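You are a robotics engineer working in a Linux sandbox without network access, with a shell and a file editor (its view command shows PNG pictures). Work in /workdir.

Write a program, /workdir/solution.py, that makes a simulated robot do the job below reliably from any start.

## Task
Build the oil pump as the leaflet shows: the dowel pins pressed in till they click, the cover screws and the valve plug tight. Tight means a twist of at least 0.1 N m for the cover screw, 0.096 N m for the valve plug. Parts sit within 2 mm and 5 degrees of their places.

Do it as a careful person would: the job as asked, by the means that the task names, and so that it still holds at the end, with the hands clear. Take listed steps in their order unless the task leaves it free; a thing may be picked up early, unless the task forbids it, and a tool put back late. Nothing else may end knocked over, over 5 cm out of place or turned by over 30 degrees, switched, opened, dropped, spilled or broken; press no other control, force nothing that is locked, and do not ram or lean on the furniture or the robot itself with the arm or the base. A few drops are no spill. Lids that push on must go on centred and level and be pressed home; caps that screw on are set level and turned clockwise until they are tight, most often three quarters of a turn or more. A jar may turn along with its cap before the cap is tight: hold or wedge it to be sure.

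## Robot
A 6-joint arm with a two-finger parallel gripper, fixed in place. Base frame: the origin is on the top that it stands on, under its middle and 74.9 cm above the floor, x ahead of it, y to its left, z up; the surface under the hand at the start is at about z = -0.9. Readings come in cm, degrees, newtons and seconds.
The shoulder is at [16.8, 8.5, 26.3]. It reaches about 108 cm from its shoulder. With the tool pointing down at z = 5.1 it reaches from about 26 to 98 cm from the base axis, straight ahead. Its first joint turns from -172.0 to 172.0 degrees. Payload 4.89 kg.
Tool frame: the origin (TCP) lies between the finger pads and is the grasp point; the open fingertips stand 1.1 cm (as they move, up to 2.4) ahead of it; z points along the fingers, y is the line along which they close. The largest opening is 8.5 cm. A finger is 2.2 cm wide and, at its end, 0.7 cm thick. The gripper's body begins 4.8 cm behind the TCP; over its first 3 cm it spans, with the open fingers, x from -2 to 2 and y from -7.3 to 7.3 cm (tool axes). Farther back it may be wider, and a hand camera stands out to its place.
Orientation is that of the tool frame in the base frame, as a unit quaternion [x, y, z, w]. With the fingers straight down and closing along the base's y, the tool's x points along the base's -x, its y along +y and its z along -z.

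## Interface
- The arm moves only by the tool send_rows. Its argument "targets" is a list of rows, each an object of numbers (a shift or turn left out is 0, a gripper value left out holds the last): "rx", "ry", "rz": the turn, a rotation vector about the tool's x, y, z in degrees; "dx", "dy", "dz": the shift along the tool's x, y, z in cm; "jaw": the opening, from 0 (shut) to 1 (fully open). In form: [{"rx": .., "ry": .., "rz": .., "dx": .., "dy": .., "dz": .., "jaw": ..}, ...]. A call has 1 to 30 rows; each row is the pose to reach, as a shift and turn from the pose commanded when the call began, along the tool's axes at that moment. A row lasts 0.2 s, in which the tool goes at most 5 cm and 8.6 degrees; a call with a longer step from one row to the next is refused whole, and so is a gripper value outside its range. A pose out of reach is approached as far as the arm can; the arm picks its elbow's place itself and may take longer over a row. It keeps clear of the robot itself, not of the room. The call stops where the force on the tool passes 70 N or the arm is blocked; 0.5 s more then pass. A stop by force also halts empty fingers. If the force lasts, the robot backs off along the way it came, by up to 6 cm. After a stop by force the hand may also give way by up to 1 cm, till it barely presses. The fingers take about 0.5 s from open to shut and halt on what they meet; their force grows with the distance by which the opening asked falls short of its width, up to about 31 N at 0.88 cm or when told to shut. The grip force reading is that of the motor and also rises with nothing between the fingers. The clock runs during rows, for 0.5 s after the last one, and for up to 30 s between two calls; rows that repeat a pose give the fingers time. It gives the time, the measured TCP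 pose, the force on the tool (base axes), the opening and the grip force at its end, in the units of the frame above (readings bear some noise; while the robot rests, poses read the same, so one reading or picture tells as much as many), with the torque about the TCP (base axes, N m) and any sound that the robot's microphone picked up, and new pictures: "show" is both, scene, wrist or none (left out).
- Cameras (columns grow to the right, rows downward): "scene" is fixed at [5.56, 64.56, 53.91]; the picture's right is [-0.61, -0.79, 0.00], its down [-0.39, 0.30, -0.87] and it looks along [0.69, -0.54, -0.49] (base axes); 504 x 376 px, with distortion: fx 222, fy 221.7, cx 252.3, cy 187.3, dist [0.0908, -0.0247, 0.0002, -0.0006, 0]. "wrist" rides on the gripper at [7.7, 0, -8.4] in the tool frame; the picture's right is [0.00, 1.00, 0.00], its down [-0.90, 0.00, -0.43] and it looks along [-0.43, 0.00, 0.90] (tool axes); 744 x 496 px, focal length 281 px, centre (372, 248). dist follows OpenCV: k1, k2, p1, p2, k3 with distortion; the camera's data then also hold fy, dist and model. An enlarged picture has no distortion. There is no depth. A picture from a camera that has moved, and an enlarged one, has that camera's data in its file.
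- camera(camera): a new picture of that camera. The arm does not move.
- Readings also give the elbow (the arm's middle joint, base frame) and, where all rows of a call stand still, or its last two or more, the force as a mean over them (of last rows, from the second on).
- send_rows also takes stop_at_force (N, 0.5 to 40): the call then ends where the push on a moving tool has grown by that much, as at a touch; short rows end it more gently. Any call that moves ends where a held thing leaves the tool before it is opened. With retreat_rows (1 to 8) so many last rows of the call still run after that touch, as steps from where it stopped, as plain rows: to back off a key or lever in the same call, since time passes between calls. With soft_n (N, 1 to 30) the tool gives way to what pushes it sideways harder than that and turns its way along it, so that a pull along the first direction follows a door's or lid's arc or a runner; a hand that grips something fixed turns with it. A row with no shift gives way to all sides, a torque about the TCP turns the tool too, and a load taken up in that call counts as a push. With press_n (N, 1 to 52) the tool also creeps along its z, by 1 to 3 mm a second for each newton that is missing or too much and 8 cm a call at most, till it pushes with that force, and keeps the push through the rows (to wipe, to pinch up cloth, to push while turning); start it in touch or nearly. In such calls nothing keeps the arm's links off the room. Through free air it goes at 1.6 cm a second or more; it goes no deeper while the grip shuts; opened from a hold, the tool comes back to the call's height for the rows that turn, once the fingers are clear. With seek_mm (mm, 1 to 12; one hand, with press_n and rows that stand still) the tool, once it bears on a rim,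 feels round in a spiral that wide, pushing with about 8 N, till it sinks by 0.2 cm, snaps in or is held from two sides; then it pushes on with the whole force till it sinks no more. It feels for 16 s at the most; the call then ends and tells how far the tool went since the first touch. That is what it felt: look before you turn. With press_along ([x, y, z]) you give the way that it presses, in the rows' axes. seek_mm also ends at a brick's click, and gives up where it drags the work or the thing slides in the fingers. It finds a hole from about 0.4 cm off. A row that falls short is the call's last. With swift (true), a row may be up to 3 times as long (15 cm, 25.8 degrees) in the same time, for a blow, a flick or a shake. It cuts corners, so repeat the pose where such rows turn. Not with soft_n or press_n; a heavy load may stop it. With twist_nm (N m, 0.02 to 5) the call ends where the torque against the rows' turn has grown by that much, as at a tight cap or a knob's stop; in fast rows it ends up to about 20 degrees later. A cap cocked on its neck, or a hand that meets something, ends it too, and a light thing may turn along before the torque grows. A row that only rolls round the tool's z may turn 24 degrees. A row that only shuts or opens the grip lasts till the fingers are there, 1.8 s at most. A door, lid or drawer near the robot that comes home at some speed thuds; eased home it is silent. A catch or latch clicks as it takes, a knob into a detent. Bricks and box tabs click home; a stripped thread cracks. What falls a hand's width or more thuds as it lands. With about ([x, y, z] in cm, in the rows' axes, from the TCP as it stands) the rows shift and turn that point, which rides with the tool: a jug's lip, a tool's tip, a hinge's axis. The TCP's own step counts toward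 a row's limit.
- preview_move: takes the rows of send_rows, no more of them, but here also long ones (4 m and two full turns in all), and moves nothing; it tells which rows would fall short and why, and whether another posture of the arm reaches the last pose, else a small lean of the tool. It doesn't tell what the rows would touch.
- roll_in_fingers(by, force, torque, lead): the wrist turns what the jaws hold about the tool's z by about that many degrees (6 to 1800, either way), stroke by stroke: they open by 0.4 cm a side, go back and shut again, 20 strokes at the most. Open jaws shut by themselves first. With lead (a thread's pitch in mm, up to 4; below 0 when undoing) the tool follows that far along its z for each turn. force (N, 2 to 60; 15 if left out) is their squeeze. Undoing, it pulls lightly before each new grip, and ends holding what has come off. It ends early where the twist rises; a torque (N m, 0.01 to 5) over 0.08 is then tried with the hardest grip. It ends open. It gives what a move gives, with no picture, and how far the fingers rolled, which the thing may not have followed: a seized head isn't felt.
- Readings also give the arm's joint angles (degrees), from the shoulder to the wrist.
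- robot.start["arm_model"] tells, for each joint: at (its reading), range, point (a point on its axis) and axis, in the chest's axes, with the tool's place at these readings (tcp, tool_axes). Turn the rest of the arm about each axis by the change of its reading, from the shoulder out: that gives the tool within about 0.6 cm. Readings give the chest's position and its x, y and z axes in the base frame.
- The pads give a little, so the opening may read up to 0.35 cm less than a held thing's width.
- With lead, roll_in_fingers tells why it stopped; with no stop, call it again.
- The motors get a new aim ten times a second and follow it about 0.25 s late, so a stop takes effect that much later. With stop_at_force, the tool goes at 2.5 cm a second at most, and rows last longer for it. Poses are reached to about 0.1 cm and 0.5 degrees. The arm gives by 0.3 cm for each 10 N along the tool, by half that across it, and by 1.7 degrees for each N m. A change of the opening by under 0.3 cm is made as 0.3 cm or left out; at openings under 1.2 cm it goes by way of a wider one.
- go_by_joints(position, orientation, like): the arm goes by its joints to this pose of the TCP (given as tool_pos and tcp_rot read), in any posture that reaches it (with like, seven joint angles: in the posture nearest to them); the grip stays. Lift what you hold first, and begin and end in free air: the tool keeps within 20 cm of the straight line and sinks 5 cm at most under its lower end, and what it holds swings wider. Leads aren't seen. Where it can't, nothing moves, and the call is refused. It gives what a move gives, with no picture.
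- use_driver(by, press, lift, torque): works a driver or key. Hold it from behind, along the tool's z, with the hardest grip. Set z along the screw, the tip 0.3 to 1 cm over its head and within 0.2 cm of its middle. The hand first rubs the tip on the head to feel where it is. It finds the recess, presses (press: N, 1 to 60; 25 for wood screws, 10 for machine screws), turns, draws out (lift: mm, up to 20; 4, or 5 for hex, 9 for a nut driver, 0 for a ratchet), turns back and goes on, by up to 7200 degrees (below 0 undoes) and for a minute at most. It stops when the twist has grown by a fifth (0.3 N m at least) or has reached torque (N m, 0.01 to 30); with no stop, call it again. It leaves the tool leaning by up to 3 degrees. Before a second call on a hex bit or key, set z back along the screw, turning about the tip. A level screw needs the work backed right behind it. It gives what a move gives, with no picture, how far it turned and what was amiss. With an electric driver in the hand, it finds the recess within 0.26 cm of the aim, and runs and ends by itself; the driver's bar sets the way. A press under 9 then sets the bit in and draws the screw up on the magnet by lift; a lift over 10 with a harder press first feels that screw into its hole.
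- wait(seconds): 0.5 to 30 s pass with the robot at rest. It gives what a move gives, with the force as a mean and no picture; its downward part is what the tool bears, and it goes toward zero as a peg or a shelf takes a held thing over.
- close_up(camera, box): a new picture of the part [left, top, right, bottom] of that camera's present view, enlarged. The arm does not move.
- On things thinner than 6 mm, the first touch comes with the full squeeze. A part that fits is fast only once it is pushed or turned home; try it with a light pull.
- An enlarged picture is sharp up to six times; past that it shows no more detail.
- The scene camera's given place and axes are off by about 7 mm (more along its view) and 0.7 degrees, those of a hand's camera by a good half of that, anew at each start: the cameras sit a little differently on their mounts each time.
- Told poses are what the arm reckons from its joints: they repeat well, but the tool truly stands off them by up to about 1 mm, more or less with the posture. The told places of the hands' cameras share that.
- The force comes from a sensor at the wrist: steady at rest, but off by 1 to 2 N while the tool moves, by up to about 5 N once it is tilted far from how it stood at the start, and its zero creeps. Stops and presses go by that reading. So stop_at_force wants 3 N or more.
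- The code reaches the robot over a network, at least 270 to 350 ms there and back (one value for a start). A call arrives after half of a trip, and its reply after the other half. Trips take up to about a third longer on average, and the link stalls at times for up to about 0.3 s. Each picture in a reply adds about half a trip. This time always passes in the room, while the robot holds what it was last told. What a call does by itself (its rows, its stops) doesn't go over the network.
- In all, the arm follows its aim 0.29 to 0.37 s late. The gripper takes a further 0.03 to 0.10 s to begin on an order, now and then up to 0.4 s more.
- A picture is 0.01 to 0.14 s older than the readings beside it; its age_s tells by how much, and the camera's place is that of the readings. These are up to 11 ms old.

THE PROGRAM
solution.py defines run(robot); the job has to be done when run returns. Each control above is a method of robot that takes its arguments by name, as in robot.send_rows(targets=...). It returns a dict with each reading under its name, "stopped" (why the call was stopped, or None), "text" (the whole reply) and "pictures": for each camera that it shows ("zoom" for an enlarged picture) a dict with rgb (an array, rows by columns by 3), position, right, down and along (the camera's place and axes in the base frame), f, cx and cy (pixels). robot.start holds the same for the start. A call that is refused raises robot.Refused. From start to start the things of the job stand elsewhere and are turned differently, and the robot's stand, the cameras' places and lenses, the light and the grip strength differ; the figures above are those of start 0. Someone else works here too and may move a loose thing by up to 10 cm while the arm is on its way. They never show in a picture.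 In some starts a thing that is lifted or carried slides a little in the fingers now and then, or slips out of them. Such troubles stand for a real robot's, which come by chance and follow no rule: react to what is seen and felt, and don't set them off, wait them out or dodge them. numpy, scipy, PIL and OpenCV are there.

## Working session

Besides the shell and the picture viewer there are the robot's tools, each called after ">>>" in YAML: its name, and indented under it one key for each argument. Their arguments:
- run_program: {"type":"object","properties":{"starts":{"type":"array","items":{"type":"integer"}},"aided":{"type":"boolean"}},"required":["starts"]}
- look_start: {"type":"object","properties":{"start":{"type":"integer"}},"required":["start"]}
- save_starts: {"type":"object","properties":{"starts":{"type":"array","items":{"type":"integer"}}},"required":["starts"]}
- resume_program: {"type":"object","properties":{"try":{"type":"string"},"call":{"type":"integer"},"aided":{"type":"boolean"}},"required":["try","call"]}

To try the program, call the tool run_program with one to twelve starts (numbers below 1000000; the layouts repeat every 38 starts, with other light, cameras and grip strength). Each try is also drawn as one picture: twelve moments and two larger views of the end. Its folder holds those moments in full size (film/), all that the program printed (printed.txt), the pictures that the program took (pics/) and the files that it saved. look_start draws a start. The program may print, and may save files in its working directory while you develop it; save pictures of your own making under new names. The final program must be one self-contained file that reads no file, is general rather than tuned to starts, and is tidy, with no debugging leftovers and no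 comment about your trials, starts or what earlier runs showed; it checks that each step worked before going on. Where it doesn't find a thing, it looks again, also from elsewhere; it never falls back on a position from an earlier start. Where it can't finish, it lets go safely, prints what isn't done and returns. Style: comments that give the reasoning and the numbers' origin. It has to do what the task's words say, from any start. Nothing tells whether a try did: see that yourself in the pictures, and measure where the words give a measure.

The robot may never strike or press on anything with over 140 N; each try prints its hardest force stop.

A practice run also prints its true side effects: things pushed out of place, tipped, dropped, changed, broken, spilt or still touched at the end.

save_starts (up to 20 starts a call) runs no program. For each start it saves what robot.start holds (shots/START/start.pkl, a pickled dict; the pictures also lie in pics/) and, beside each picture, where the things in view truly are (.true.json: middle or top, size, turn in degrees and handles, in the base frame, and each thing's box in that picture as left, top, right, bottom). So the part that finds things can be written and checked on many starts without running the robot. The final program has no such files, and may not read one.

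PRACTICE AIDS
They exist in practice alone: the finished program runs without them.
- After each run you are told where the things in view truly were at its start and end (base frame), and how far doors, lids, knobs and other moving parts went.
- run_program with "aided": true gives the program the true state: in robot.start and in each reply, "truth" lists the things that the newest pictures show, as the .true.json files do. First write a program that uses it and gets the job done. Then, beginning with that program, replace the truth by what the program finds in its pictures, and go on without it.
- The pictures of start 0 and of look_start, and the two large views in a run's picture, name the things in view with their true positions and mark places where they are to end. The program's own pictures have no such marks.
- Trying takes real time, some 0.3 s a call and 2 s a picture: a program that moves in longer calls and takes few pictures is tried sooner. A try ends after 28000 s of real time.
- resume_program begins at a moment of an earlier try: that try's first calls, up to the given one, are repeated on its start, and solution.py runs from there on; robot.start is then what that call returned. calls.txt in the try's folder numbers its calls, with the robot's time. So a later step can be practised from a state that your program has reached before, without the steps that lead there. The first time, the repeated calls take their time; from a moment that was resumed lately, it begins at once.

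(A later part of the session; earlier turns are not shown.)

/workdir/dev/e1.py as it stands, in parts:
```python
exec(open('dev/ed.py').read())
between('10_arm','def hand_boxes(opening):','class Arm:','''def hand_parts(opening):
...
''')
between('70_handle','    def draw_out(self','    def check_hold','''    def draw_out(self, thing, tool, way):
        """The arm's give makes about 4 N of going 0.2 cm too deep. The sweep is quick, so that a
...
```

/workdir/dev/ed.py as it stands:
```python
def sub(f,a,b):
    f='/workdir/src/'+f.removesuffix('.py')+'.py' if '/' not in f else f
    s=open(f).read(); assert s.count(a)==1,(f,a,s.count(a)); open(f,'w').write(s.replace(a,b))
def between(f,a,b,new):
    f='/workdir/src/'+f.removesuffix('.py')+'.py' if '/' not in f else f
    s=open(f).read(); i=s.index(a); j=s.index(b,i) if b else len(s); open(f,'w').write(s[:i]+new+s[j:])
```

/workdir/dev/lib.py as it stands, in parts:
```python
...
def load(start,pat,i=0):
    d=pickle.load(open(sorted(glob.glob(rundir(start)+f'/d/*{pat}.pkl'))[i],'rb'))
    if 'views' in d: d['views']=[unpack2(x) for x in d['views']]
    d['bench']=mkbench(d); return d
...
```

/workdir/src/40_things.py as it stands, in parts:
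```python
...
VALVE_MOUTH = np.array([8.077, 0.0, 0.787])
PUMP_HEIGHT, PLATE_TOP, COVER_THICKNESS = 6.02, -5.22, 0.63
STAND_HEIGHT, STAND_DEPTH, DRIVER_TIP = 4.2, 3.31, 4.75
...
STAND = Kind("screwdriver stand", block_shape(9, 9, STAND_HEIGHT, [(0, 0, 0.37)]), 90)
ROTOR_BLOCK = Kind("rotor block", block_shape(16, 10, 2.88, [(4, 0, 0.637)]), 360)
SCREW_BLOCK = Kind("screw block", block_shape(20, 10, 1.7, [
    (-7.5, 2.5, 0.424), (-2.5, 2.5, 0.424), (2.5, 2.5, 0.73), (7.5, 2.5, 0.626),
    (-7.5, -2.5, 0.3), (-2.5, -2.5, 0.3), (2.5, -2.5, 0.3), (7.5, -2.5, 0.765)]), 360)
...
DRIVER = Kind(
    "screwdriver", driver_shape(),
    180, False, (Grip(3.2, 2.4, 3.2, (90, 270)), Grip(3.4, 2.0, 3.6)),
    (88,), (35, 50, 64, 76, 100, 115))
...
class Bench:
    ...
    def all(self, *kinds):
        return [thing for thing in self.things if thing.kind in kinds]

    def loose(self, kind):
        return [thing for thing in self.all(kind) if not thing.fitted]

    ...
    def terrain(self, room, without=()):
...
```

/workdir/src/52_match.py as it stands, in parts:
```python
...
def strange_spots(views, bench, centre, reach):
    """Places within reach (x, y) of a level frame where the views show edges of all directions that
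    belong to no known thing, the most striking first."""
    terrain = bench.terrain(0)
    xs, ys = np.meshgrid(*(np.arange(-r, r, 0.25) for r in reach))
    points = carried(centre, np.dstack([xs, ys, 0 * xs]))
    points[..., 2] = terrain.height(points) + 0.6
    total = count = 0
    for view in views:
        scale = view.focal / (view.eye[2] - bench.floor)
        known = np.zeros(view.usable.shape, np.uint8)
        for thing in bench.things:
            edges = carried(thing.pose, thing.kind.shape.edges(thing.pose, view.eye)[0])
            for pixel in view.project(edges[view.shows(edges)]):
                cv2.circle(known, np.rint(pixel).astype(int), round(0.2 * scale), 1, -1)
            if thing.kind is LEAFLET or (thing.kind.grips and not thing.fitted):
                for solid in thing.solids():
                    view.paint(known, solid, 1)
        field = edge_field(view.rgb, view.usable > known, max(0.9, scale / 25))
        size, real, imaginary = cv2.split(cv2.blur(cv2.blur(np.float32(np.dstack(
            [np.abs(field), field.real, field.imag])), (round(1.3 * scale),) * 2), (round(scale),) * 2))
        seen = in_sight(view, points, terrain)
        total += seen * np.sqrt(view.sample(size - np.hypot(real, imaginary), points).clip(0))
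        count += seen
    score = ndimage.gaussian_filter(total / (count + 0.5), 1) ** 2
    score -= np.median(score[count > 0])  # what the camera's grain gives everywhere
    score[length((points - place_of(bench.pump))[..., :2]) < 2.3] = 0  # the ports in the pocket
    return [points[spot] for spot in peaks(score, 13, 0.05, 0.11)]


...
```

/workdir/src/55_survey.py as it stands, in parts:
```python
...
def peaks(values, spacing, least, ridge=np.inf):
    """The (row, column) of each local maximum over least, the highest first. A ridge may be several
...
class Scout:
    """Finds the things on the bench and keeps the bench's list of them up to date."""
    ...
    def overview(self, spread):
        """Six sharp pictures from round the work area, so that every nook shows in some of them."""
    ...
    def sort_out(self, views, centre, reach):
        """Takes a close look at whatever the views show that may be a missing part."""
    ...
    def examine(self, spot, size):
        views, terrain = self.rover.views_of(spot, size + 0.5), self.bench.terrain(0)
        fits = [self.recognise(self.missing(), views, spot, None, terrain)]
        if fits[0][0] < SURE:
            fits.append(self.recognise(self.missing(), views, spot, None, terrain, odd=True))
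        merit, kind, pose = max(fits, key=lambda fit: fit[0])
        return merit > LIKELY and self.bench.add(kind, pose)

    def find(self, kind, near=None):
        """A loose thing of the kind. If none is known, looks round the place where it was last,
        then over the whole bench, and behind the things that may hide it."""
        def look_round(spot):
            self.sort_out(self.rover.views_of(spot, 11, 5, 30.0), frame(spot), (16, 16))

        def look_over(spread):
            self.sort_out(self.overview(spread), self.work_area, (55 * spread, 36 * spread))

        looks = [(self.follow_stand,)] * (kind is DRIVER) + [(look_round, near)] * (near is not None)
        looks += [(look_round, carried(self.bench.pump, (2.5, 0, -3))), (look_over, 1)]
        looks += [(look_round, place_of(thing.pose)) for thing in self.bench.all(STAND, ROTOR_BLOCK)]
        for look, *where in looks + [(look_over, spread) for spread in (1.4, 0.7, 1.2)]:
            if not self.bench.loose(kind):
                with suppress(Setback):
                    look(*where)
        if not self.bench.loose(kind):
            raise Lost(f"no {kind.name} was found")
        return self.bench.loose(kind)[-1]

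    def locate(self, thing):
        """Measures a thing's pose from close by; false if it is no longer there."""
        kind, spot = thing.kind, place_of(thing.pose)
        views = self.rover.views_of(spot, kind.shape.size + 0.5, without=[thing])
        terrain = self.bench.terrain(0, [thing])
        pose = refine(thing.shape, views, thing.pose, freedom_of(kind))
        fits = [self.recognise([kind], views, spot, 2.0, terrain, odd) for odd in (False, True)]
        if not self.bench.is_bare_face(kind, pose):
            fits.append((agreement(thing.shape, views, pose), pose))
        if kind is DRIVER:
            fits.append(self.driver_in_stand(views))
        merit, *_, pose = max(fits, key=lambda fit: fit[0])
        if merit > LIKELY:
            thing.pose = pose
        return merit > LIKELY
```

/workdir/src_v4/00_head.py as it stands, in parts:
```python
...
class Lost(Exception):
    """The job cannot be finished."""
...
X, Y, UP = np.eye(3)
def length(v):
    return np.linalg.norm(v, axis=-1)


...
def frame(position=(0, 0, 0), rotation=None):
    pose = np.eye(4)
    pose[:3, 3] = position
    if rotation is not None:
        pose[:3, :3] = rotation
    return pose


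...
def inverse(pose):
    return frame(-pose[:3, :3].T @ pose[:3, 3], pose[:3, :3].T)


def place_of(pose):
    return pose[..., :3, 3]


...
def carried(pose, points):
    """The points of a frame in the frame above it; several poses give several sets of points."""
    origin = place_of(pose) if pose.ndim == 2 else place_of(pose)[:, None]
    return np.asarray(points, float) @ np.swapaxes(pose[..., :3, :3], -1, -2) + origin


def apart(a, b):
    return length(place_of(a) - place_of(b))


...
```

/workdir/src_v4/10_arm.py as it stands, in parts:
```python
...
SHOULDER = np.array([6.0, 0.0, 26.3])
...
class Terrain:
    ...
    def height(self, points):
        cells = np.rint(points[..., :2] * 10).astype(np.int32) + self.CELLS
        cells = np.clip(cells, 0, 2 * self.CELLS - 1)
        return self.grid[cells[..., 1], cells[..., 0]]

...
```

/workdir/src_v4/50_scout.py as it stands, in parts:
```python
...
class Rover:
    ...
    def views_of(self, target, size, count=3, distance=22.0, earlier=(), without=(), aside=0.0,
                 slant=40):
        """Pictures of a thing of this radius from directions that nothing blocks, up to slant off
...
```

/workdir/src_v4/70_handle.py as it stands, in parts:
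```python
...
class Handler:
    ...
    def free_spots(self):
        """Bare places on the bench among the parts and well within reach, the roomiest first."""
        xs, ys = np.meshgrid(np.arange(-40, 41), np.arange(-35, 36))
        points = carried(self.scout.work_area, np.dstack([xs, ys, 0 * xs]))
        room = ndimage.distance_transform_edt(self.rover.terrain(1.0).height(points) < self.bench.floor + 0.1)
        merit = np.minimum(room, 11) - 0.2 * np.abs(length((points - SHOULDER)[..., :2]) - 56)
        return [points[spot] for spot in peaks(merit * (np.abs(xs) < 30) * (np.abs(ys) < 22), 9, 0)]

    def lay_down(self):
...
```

View /workdir/pics/m.png

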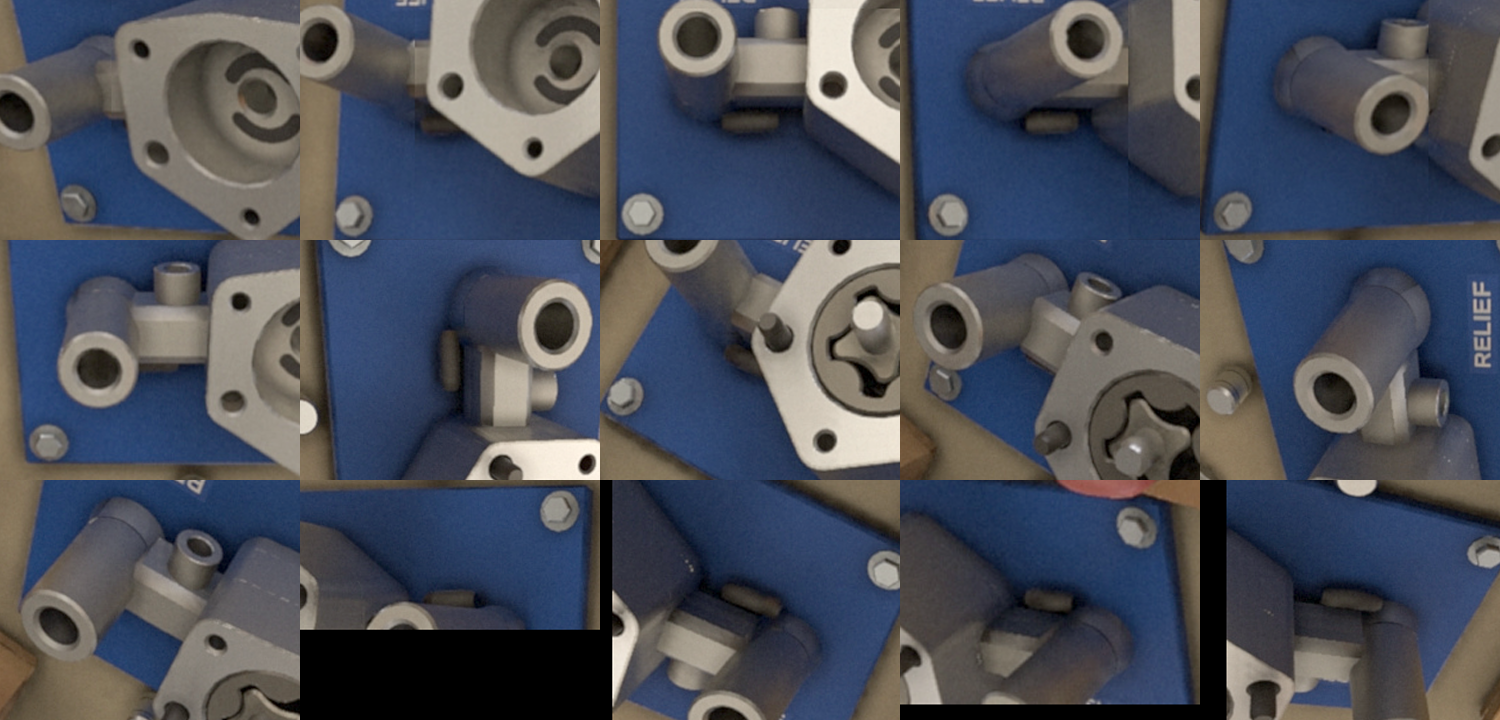

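```bash
cd /workdir && cat > /tmp/e.py <<'E'
exec(open('dev/ed.py').read())
sub('00_head','''def apart(a, b):''','''def grid(origin, reach, step):
    """Rows and columns of points within reach (x, y) of a frame's origin, in its plane."""
    xs, ys = np.meshgrid(*(np.arange(-far, far, step) for far in reach))
    return carried(origin, np.dstack([xs, ys, 0 * xs]))


def apart(a, b):''')
sub('52_match','''    terrain = bench.terrain(0)
    xs, ys = np.meshgrid(*(np.arange(-r, r, 0.25) for r in reach))
    points = carried(centre, np.dstack([xs, ys, 0 * xs]))
''','''    terrain, points = bench.terrain(0), grid(centre, reach, 0.25)
''')
between('55_survey','    def find(self, kind, near=None):','    def locate(self, thing):','''    def look_round(self, spot):
        self.sort_out(self.rover.views_of(spot, 11, 5, 30.0), frame(spot), (16, 16))

    def look_over(self, spread):
        self.sort_out(self.overview(spread), self.work_area, (55 * spread, 36 * spread))

    def look_into(self, nook):
        self.examine(nook + 0.6 * UP, 1.5)

    def nooks(self):
        """Places at the foot of tall things, in whose shade a part hardly shows from afar; first
        those round which the ground is highest."""
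        points = grid(self.work_area, (40, 25), 0.25)
        points[..., 2] = heights = self.bench.terrain(0.7).height(points)
        depths = ndimage.gaussian_filter(heights, 6) - heights
        return [points[spot] for spot in peaks(depths, 17, 0.9, 0.9)]

    def find(self, kind, near=None):
        """A loose thing of the kind. If none is known, looks round the place where it was last,
        then over the whole bench, and behind the things that may hide it."""
        nooks = [(self.look_into, nook) for nook in self.nooks()]
        looks = [(self.follow_stand,)] if kind is DRIVER else []
        looks += [(self.look_round, near)] if near is not None else []
        looks += [(self.look_round, carried(self.bench.pump, (2.5, 0, -3))), (self.look_over, 1)]
        looks += nooks[:4]
        looks += [(self.look_round, place_of(block.pose)) for block in self.bench.all(STAND, ROTOR_BLOCK)]
        looks += [(self.look_over, 1.4), *nooks[4:], (self.look_over, 0.7), (self.look_over, 1.2)]
        for look, *where in looks:
            if not self.bench.loose(kind):
                with suppress(Setback):
                    look(*where)
        if not self.bench.loose(kind):
            raise Lost(f"no {kind.name} was found")
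        return self.bench.loose(kind)[-1]

''')
E
python3 /tmp/e.py; cat > /tmp/t.py <<'E'
exec(open('/workdir/dev/lib.py').read())
class R: pass
for run,pat in ('043_start402','0383_sort'),('042_start426','0778_sort'):
    d=load(run,pat); b=d['bench']; r=R(); r.bench=b; s=Scout(r); t=time.time(); n=s.nooks()
    print(time.time()-t,len(n),[carried(inverse(b.pump),p).round(1).tolist() for p in n])
E
python3 /tmp/t.py; sed -n '/def locate/,$p' src/55_survey.py
```

```text
0.3515758514404297 80 [[28.0, 24.0, -6.0], [27.5, 21.7, -6.0], [5.0, 2.0, -5.2], [7.0, -2.2, -5.2], [2.8, 4.0, -5.2], [-2.8, 4.0, -5.2], [0.5, -4.3, -5.2], [4.5, -3.2, -5.2], [-5.0, -0.2, -5.2], [-2.8, -4.0, -5.2], [14.8, 7.5, -6.0], [15.5, 15.0, -1.8], [10.3, 12.5, -6.0], [15.5, 18.0, -6.0], [21.0, 13.2, -6.0], [11.8, 8.0, -6.0], [18.5, 17.5, -6.0], [18.0, 13.2, -1.8], [15.8, 10.2, -1.8], [17.3, 7.0, -6.0], [10.8, 15.7, -6.0], [20.5, 10.0, -6.0], [19.5, 20.5, -6.0], [16.5, 21.2, -6.0], [1.0, 5.2, -5.2], [-4.5, 2.8, -5.2], [12.5, 22.2, -6.0], [13.3, 11.5, -1.8], [-4.7, -2.8, -5.2], [23.5, 19.5, -6.0], [13.3, 13.7, -1.8], [7.2, 2.5, -5.2], [9.5, -2.0, -5.2], [13.3, 18.5, -6.0], [9.8, 10.2, -6.0], [10.2, 22.7, -6.0], [17.8, 11.0, -1.8], [10.5, 0.0, -5.2], [2.8, -4.5, -5.2], [21.5, 15.5, -6.0], [9.8, 2.0, -5.2], [-9.5, -4.0, -6.0], [8.0, 23.2, -6.0], [20.3, 7.8, -6.0], [27.0, 19.5, -6.0], [-14.5, 0.8, -6.0], [-9.3, -1.8, -6.0], [-18.0, -10.5, -6.0], [-22.2, 1.2, -6.0], [-22.8, -10.2, -6.0], [-14.8, -10.8, -6.0], [-27.0, -3.5, -6.0], [-9.5, -6.2, -6.0], [-17.3, 1.0, -6.0], [5.0, -0.2, -2.2], [-27.3, -6.8, -6.0], [-20.0, 1.2, -6.0], [-20.3, -10.5, -6.0], [11.0, 18.0, -6.0], [-9.8, -8.8, -6.0], [20.8, 17.5, -6.0], [-12.2, 0.8, -6.0], [-1.2, 5.8, -5.2], [-26.8, -0.5, -6.0], [-12.5, -11.0, -6.0], [14.2, 21.0,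 -6.0], [-25.0, -10.2, -6.0], [-24.5, 1.5, -6.0], [19.0, 5.7, -6.0], [5.8, 23.7, -6.0], [9.5, 8.0, -6.0], [17.3, 19.2, -6.0], [-10.0, 0.5, -6.0], [16.5, 5.0, -6.0], [13.0, 6.2, -6.0], [21.8, 4.7, -6.0], [-27.5, -9.0, -6.0], [31.5, 4.8, -6.0], [14.5, -1.2, -6.0], [3.2, 7.5, -6.0]]
0.3032503128051758 77 [[39.0, 19.5, -6.0], [37.2, 21.2, -6.0], [41.5, 16.7, -6.0], [35.5, 23.0, -6.0], [43.2, 15.0, -6.0], [5.0, 2.0, -5.2], [2.8, 4.0, -5.2], [-2.0, 4.5, -5.2], [-2.0, -4.0, -5.2], [2.5, -4.0, -5.2], [-5.0, 0.0, -5.2], [0.3, -4.2, -5.2], [4.5, -3.2, -5.2], [7.0, -2.2, -5.2], [33.8, 24.7, -6.0], [-4.0, 3.3, -5.2], [10.3, 7.5, -6.0], [1.0, 5.3, -5.2], [-4.8, -2.8, -5.2], [12.5, 7.5, -6.0], [6.8, 11.8, -6.0], [12.5, 10.5, -1.8], [11.0, 15.0, -1.8], [10.2, 18.0, -6.0], [17.0, 15.0, -6.0], [17.2, 11.5, -6.0], [44.8, 13.2, -6.0], [14.8, 7.8, -6.0], [13.5, 18.3, -6.0], [9.8, 11.8, -1.8], [6.5, 14.3, -6.0], [14.5, 13.0, -1.8], [7.2, 2.5, -5.2], [39.3, 17.2, -6.0], [13.5, 15.0, -1.8], [6.8, 9.5, -6.0], [8.0, 7.3, -6.0], [9.5, -2.0, -5.2], [9.8, 1.8, -5.2], [5.0, -0.2, -2.2], [8.0, 18.0, -6.0], [17.5, 9.2, -6.0], [17.0, 17.2, -6.0], [6.2, 16.5, -6.0], [-17.5, -4.7, -6.0], [10.8, -0.2, -5.2], [-13.8, 4.5, -6.0], [-25.2, 4.5, -6.0], [-23.2, -7.0, -6.0], [-29.0, -4.5, -6.0], [-22.8, 5.5, -6.0], [-20.2, 6.5, -6.0], [-12.5, 1.5, -6.0], [-20.5, -6.0, -6.0], [-30.0, -2.0, -6.0], [-28.0, 3.5, -6.0], [-18.3, 7.3, -6.0], [-15.2, -4.0, -6.0], [-5.8, 2.0, -5.2], [-30.8, 0.0, -6.0], [-13.2, -3.2, -6.0], [-25.8, -8.0, -6.0], [-28.2, -6.7, -6.0], [-14.5, 6.8, -6.0], [9.0, 13.8, -1.8], [-30.0, 2.8, -6.0], [-11.5, -1.0, -6.0], [15.5, 19.0, -6.0], [-4.0, -4.7, -5.2], [-16.2, 8.0, -6.0], [37.0, 18.7, -6.0], [35.3, 20.5, -6.0], [40.8, 14.7, -6.0], [29.5, 4.8, -6.0], [32.3, 4.7, -6.0], [18.3, 4.8, -6.0], [24.8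, 4.8, -6.0]]
    def locate(self, thing):
        """Measures a thing's pose from close by; false if it is no longer there."""
        kind, spot = thing.kind, place_of(thing.pose)
        views = self.rover.views_of(spot, kind.shape.size + 0.5, without=[thing])
        terrain = self.bench.terrain(0, [thing])
        pose = refine(thing.shape, views, thing.pose, freedom_of(kind))
        fits = [self.recognise([kind], views, spot, 2.0, terrain, odd) for odd in (False, True)]
        if not self.bench.is_bare_face(kind, pose):
            fits.append((agreement(thing.shape, views, pose), pose))
        if kind is DRIVER:
            fits.append(self.driver_in_stand(views))
        merit, *_, pose = max(fits, key=lambda fit: fit[0])
        if merit > LIKELY:
            thing.pose = pose
        return merit > LIKELY
```

```bash
cd /workdir && cat > /tmp/e.py <<'E'
exec(open('dev/ed.py').read())
sub('40_things','''PUMP_HEIGHT, PLATE_TOP''','''DUCT_CORNERS = (4.8, 2.0), (6.4, 2.0), (6.9, -2.2), (4.9, -3.0)  # where it meets body and tower
PUMP_HEIGHT, PLATE_TOP''') if False else None
s=open('src/40_things.py').read()
s=s.replace('''PUMP_HEIGHT, PLATE_TOP, COVER_THICKNESS =''','''DUCT_CORNERS = (4.8, 2.0), (6.4, 2.0), (6.9, -2.2), (4.9, -3.0)  # where it meets body and tower
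PUMP_HEIGHT, PLATE_TOP, COVER_THICKNESS =''')
open('src/40_things.py','w').write(s)
between('55_survey','    def look_into(self, nook):','        for look, *where in looks:','''    def find(self, kind, near=None):
        """A loose thing of the kind. If none is known, looks round the place where it was last,
        round the pump and into its shaded corners, where a dark part hardly shows from afar; then
        over the whole bench, and behind the things that may hide it."""
        pump, blocks = self.bench.pump, self.bench.all(STAND, ROTOR_BLOCK, SCREW_BLOCK)
        looks = [(self.follow_stand,)] if kind is DRIVER else []
        looks += [(self.look_round, near)] if near is not None else []
        looks += [(self.look_round, carried(pump, (2.5, 0, -3)))]
        looks += [(self.examine, carried(pump, (x, y, PLATE_TOP + 0.6)), 1.5) for x, y in DUCT_CORNERS]
        looks += [(self.look_over, 1)]
        looks += [(self.look_round, place_of(block.pose)) for block in blocks]
        looks += [(self.look_over, spread) for spread in (1.4, 0.7, 1.2)]
''')
sub('70_handle','''        xs, ys = np.meshgrid(np.arange(-40, 41), np.arange(-35, 36))
        points = carried(self.scout.work_area, np.dstack([xs, ys, 0 * xs]))
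        room = ndimage.distance_transform_edt(self.rover.terrain(1.0).height(points) < self.bench.floor + 0.1)
        merit = np.minimum(room, 11) - 0.2 * np.abs(length((points - SHOULDER)[..., :2]) - 56)
        return [points[spot] for spot in peaks(merit * (np.abs(xs) < 30) * (np.abs(ys) < 22), 9, 0)]
''','''        points = grid(self.scout.work_area, (41, 33), 1)
        bare = self.rover.terrain(1.0).height(points) < self.bench.floor + 0.1
        merit = (np.minimum(ndimage.distance_transform_edt(bare), 11)
                 - 0.2 * np.abs(length((points - SHOULDER)[..., :2]) - 56))
        among = np.s_[12:-11, 12:-11]  # the grid's margin only serves to measure the room
        return [points[among][spot] for spot in peaks(merit[among], 9, 0)]
''')
E
python3 /tmp/e.py; bash mk.sh dbg dbg2; cat resume.txt
```

```text
/workdir/runs/043_start447/d/0462_step.pkl
```

>>> resume_program:
  try: "043_start447"
  call: 462

```text
start 447: the program ran to its end; ended at 2106 s after 532 calls; force stops 0; side effects: none; picture: runs/044_start447/film.png
truly, at the start (base frame, cm): outer rotor middle [63.8, -73.5, 3.6], turned 129.0 degrees; inner rotor middle [55.2, -53.0, 1.8], turned -102.0 degrees; pump cover middle [41.8, -66.0, 1.0], turned 69.0 degrees; relief plunger middle [38.0, -53.0, 0.5], turned -30.0 degrees; relief spring middle [36.9, -13.8, 0.6], turned -85.0 degrees; dowel pin middle [33.3, -57.8, -0.1], turned 144.0 degrees; dowel pin middle [58.2, -42.5, -0.1], turned -93.0 degrees; cover screw middle [29.4, -25.4, -0.1], turned 135.0 degrees; cover screw middle [61.6, -45.4, -0.1], turned 73.0 degrees; cover screw middle [37.9, -33.8, -0.1], turned 101.0 degrees; valve plug middle [54.1, -48.1, 1.4], turned -67.0 degrees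; screw block middle [47.7, -24.9, 0.4], turned 95.0 degrees; stubby screwdriver middle [33.9, -43.6, 5.1], turned 169.0 degrees
truly, at the end (base frame, cm): pump cover middle [48.5, -50.3, 7.0], turned 95.0 degrees; dowel pin middle [47.3, -47.1, 5.6], turned 110.0 degrees; dowel pin middle [47.9, -53.6, 5.7], turned -109.0 degrees; cover screw middle [45.4, -50.6, 5.5], turned 166.0 degrees; cover screw middle [51.0, -46.9, 5.5], turned -46.0 degrees; valve plug middle [48.4, -42.2, 6.6], turned -85.0 degrees; stubby screwdriver middle [33.9, -43.5, 5.1], turned 162.0 degrees; screwdriver stand middle [34.2, -43.5, 1.6], turned 74.0 degrees; leaflet middle [15.6, -52.6, 12.8], turned 102.0 degrees; screw block middle [47.7, -24.9, 0.4], turned 95.0 degrees; rotor block middle [62.5, -69.9, 1.0], turned 109.0 degrees
The pump is built.
```

```bash
cd /workdir && rm resume.txt; head -24 runs/044_start447/log.txt | cut -c1-170; awk 'length>100' src/*.py | wc -l;  awk 'length>110' src/*.py | wc -l
```

```text
[462 690] STEP the cover
[471 700]  seated cover 0.51 [ 0.27  0.   -0.6 ] t0.2 h-21 y0.1
[480 713]  locate cover False 0.12 [0.19 0.06 0.72] t0.3 h-3 y-0.2 moved 0.00
[495 737] sort_out (16, 16) ['cover']
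[504 751]  examine [-9.9 -3.4 -5.6] [(0.36, 'cover'), (0.73, 'cover')] [-9.83 -3.31 -5.24] t9.4 h149 y16.2
[504 751]   still missing []
[513 765]  locate cover True 0.76 [-9.84 -3.32 -5.22] t9.3 h148 y16.2 moved 0.03
[515 765]  grasp w2.8 open4.3 lean0 tilt9 cam0.1 tipmid [0.   0.   0.86]
[519 779]    hover [-0.01 -0.   -0.02] 0.82
[526 790]    in hand [0.   0.05 0.02] [ 0. -0.  0.] 0.69 2.79
[526 790]    mark [0. 0. 0.] 0.10
[528 798]    feel False [ 0.03 -0.04 -0.01] F[-0.5, -0.6, 4.0] Tz0.01 o2.79 
[539 812]  seated cover 0.69 [0.2  0.02 0.04] t0.1 h50 y0.1
[539 812] STEP setting cover screw 1
[548 824]  locate cover screw True 0.68 [26.54 17.27 -5.64] t79.8 h-83 y-85.5 moved 0.03
[550 824]  grasp w1.06 open2.6 lean30 tilt50 cam0.8 tipmid [-0.51  0.    0.29]
[554 836]    hover [-0.   -0.01  0.02] 0.73
[561 849]    in hand [ 0.09 -0.01 -0.06] [ 2.  1. -1.] 0.79 1.05
[561 849]    mark [-0.01  0.02  0.02] 0.86
[563 855]    feel True [-0.06  0.05 -0.02] F[-0.3, 0.2, 1.1] Tz0.05 o1.05 
[574 868]  seated cover screw 0.82 [-0.    3.79  0.56] t0.4 h-157 y-95.5
[574 868] STEP setting cover screw 2
[583 879]  locate cover screw True 0.71 [  3.57 -12.82  -5.63] t80.7 h77 y74.4 moved 0.02
[585 879]  grasp w1.06 open2.6 lean75 tilt6 cam-0.1 tipmid [ 0.42 -0.    1.37]
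99
11
```

```bash
cd /workdir && rm -rf src_v5 && cp -r src src_v5; awk 'length>100 {print FILENAME":"FNR": "$0}' src/*.py | sed 's#src/##; s/\.py//; s/:  */: /' | cut -c1-60; python3 --version
```

```text
00_head:132: """The fingers point down with the camera's sid
10_arm:111: inner = [rim[::k] + share * (rim.mean(0) - rim[:
10_arm:152: ended = "out of reach" if "out of reach" in self
10_arm:251: infinity where the pose is out of reach. The coa
10_arm:275: excess = max(max(apart(a, b) / 4.2, turned_by(a,
30_vision:143: ends = top.pixel(carried(origin, [[[xs[i], ys
30_vision:156: found.append((total.max() / len(views), origi
30_vision:164: if all(apart(pose, other) > distance or turne
30_vision:187: strips = [values_at(view.rgb, line + aside * 
30_vision:190: askew = length(ndimage.gaussian_filter1d(stri
30_vision:193: peak = (slope >= np.roll(slope, 1, 1)) & (slo
30_vision:197: offset = offsets[k] + (0.5 * (before - after)
30_vision:203: LEVEL_FREEDOM, SHIFT_FREEDOM, ROUND_FREEDOM =
40_things:106: shape.turned([(PLATE_TOP, 1.7), (-4.4, 1.4), 
40_things:171: Shape(0.07).turned([(-1.11, 0.277), (-0.91, 0
40_things:246: """The pump's face has the cover's outline an
50_scout:22: return [carried(self.hold.inner, self.hold.thin
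50_scout:33: """Goes to the goal clear of everything. Empty 
50_scout:41: legs = [route(a, b, terrain, widest, self.load(
50_scout:51: if not (self.hold and apart(self.arm.aim, goal)
50_scout:69: return self.arm.robot.close_up(camera="wrist", 
50_scout:76: corner = np.clip((whole - size) / 2 + self.lens
50_scout:87: tile = self.enlarged(np.r_[np.floor(corner / 3)
50_scout:116: drawback = 500 * hidden + 12 * length(eyes - t
50_scout:149: poses = np.array([frame(eye) @ swing @ hand_do
52_match:19: return np.linspace(0, span, max(1, round(np.rad
52_match:23: for tilt in tilts for spin in angles(kind.perio
52_match:24: for yaw in angles(0 if tilt % 180 == 0 else 180
52_match:26: return [(rotation, -carried(rotation, kind.shap
52_match:40: found = search(kind.shape, views, shift(spot[0]
52_match:44: pose = refine(kind.shape, views, pose, freedom_
52_match:59: found = [pose] + [pose for _, pose in search(sh
52_match:70: facing = TopView(view, frame(place_of(tool @ in
52_match:86: scores = responses[directions, rows, columns] @
52_match:104: poses = [refine(kind.shape, [view], pose, free
52_match:112: return np.percentile(core[:, 2] - terrain.heig
52_match:128: around = around[around[:, 2] > terrain.height(
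52_match:158: [np.abs(field), field.real, field.imag])), (ro
55_survey:38: """The leaflet's likeliest pose on the +y side
55_survey:43: inside, outside = (carried(sheet, np.c_[rim * 
55_survey:44: places = np.array([shift(x, y) for x in np.ara
55_survey:113: pose = refine(LEAFLET.shape, views, leaflet_i
55_survey:124: for distance, aside in (42.0, -5), (20.0, 22)
55_survey:152: for x, y in spread * np.array([(-27, -10), (-
55_survey:154: self.rover.overlook(carried(area, (x, y, 44))
55_survey:179: """Finds the stand anew, as it is loose too, 
55_survey:200: merit, pose = best_fit(kind, views, spot, rea
55_survey:210: return any(thing.covers(spot, 0.4) for thing 
55_survey:214: if len(guesses) == 40 or known(spot, [guess f
55_survey:218: guesses[Thing(kind, pose) if merit > 0.25 els
55_survey:224: if not known(spot, self.bench.things) and all
55_survey:251: looks += [(self.examine, carried(pump, (x, y,
60_grasp:46: profile = np.unique(np.c_[length(kind.shape.cor
60_grasp:53: tool = shift(x, 0, z) @ turn(Y, side * lean) @ 
60_grasp:79: tools = np.array([hand_down(place_of(pose), hea
60_grasp:90: merit = (0.6 * comfort(tools) - 2 * axis_of(too
60_grasp:109: pose = level(place_of(pose), heading(axis_of(p
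60_grasp:113: self.ends = [moved(pose, -self.error) @ turn(X
60_grasp:126: free = free[terrain.clearance(tools[free], max
60_grasp:131: """The (merit, tool pose, Hold) of the best gr
60_grasp:159: ease[turns] = np.minimum(ease[turns], ease_of_
60_grasp:198: skew = np.abs(np.degrees(np.arcsin(np.abs(tool
60_grasp:201: held = np.outer(np.interp(along, (-1, 1), (gri
60_grasp:204: tools[:, :3, 3] = carried(pose, held) - np.ein
60_grasp:215: return moved(tool, self.error), Hold(self.thin
60_grasp:221: thing is rolled, quickly enough to roll on, an
60_grasp:235: sweeps = [[np.ptp(skin[:, 2]) * (axis_of(turn(
60_grasp:238: yaws, leans, overlaps = heading(axis) + np.arr
60_grasp:256: strokes.append((gains[yaw] * merit * (1 + comf
70_handle:7: SECOND_TRIES = ((0.13, 0, 1.5), (-0.13, 0, -1.5
70_handle:14: self.scout, self.rover, self.bench, self.arm =
70_handle:46: """Lowers the open fingers round a thing, and 
70_handle:88: for other in sorted(self.bench.all(*WANTED), k
70_handle:89: if other is thing or other.fitted or other.kin
70_handle:103: """Measures anew how the thing sits in the fi
70_handle:140: cost = min(min(abs(slant - rest), abs(180 - s
70_handle:142: attitudes.append((cost + 0.05 * abs(tilt), ti
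70_handle:145: tools = np.array([hand_down(spot + height * U
70_handle:156: ways = np.nan_to_num(np.abs(joints_for(tools)
70_handle:174: poses = np.array([seat.pose @ turn(UP, yaw) f
70_handle:175: lenient = replace(seat, shortfall=seat.shortf
70_handle:178: merits = ease_of_seating(tools, lenient, terr
70_handle:202: touched = arm.feel(moved(tool, np.clip(-room,
70_handle:212: tools = np.array([hand_down(point + (fingerti
70_handle:218: """Frees the hand after a setback. A thing th
80_build:66: own frame; infinity if it is not seen there. De
80_build:70: views = self.rover.views_of(top, shape.size, wi
80_build:96: """It fills its pocket, so the fingers stay abo
80_build:102: """Its four lobes mesh with the outer rotor's 
80_build:112: """The pin is stood in its hole, taken anew fr
80_build:114: pin = self.put(DOWEL, Seat(started, 0.56, 0.15
80_build:126: """The jaws keep the pin upright, but slip on 
80_build:132: tool = self.handler.reach_round(pin, self.hand
80_build:143: self.put(COVER, Seat(home, 1.55, 0.15, (PUMP_F
80_build:152: screws = [min(self.bench.all(SCREW), key=lambd
80_build:168: head = max(place_of(screw.pose - self.bench.pu
80_build:217: its flange. The hand follows the thread down a
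80_build:223: tools = np.array([hand_down(place, heading(plu
80_build:245: self.arm.feel(moved(self.arm.aim, (self.bench.
Python 3.13.15
```

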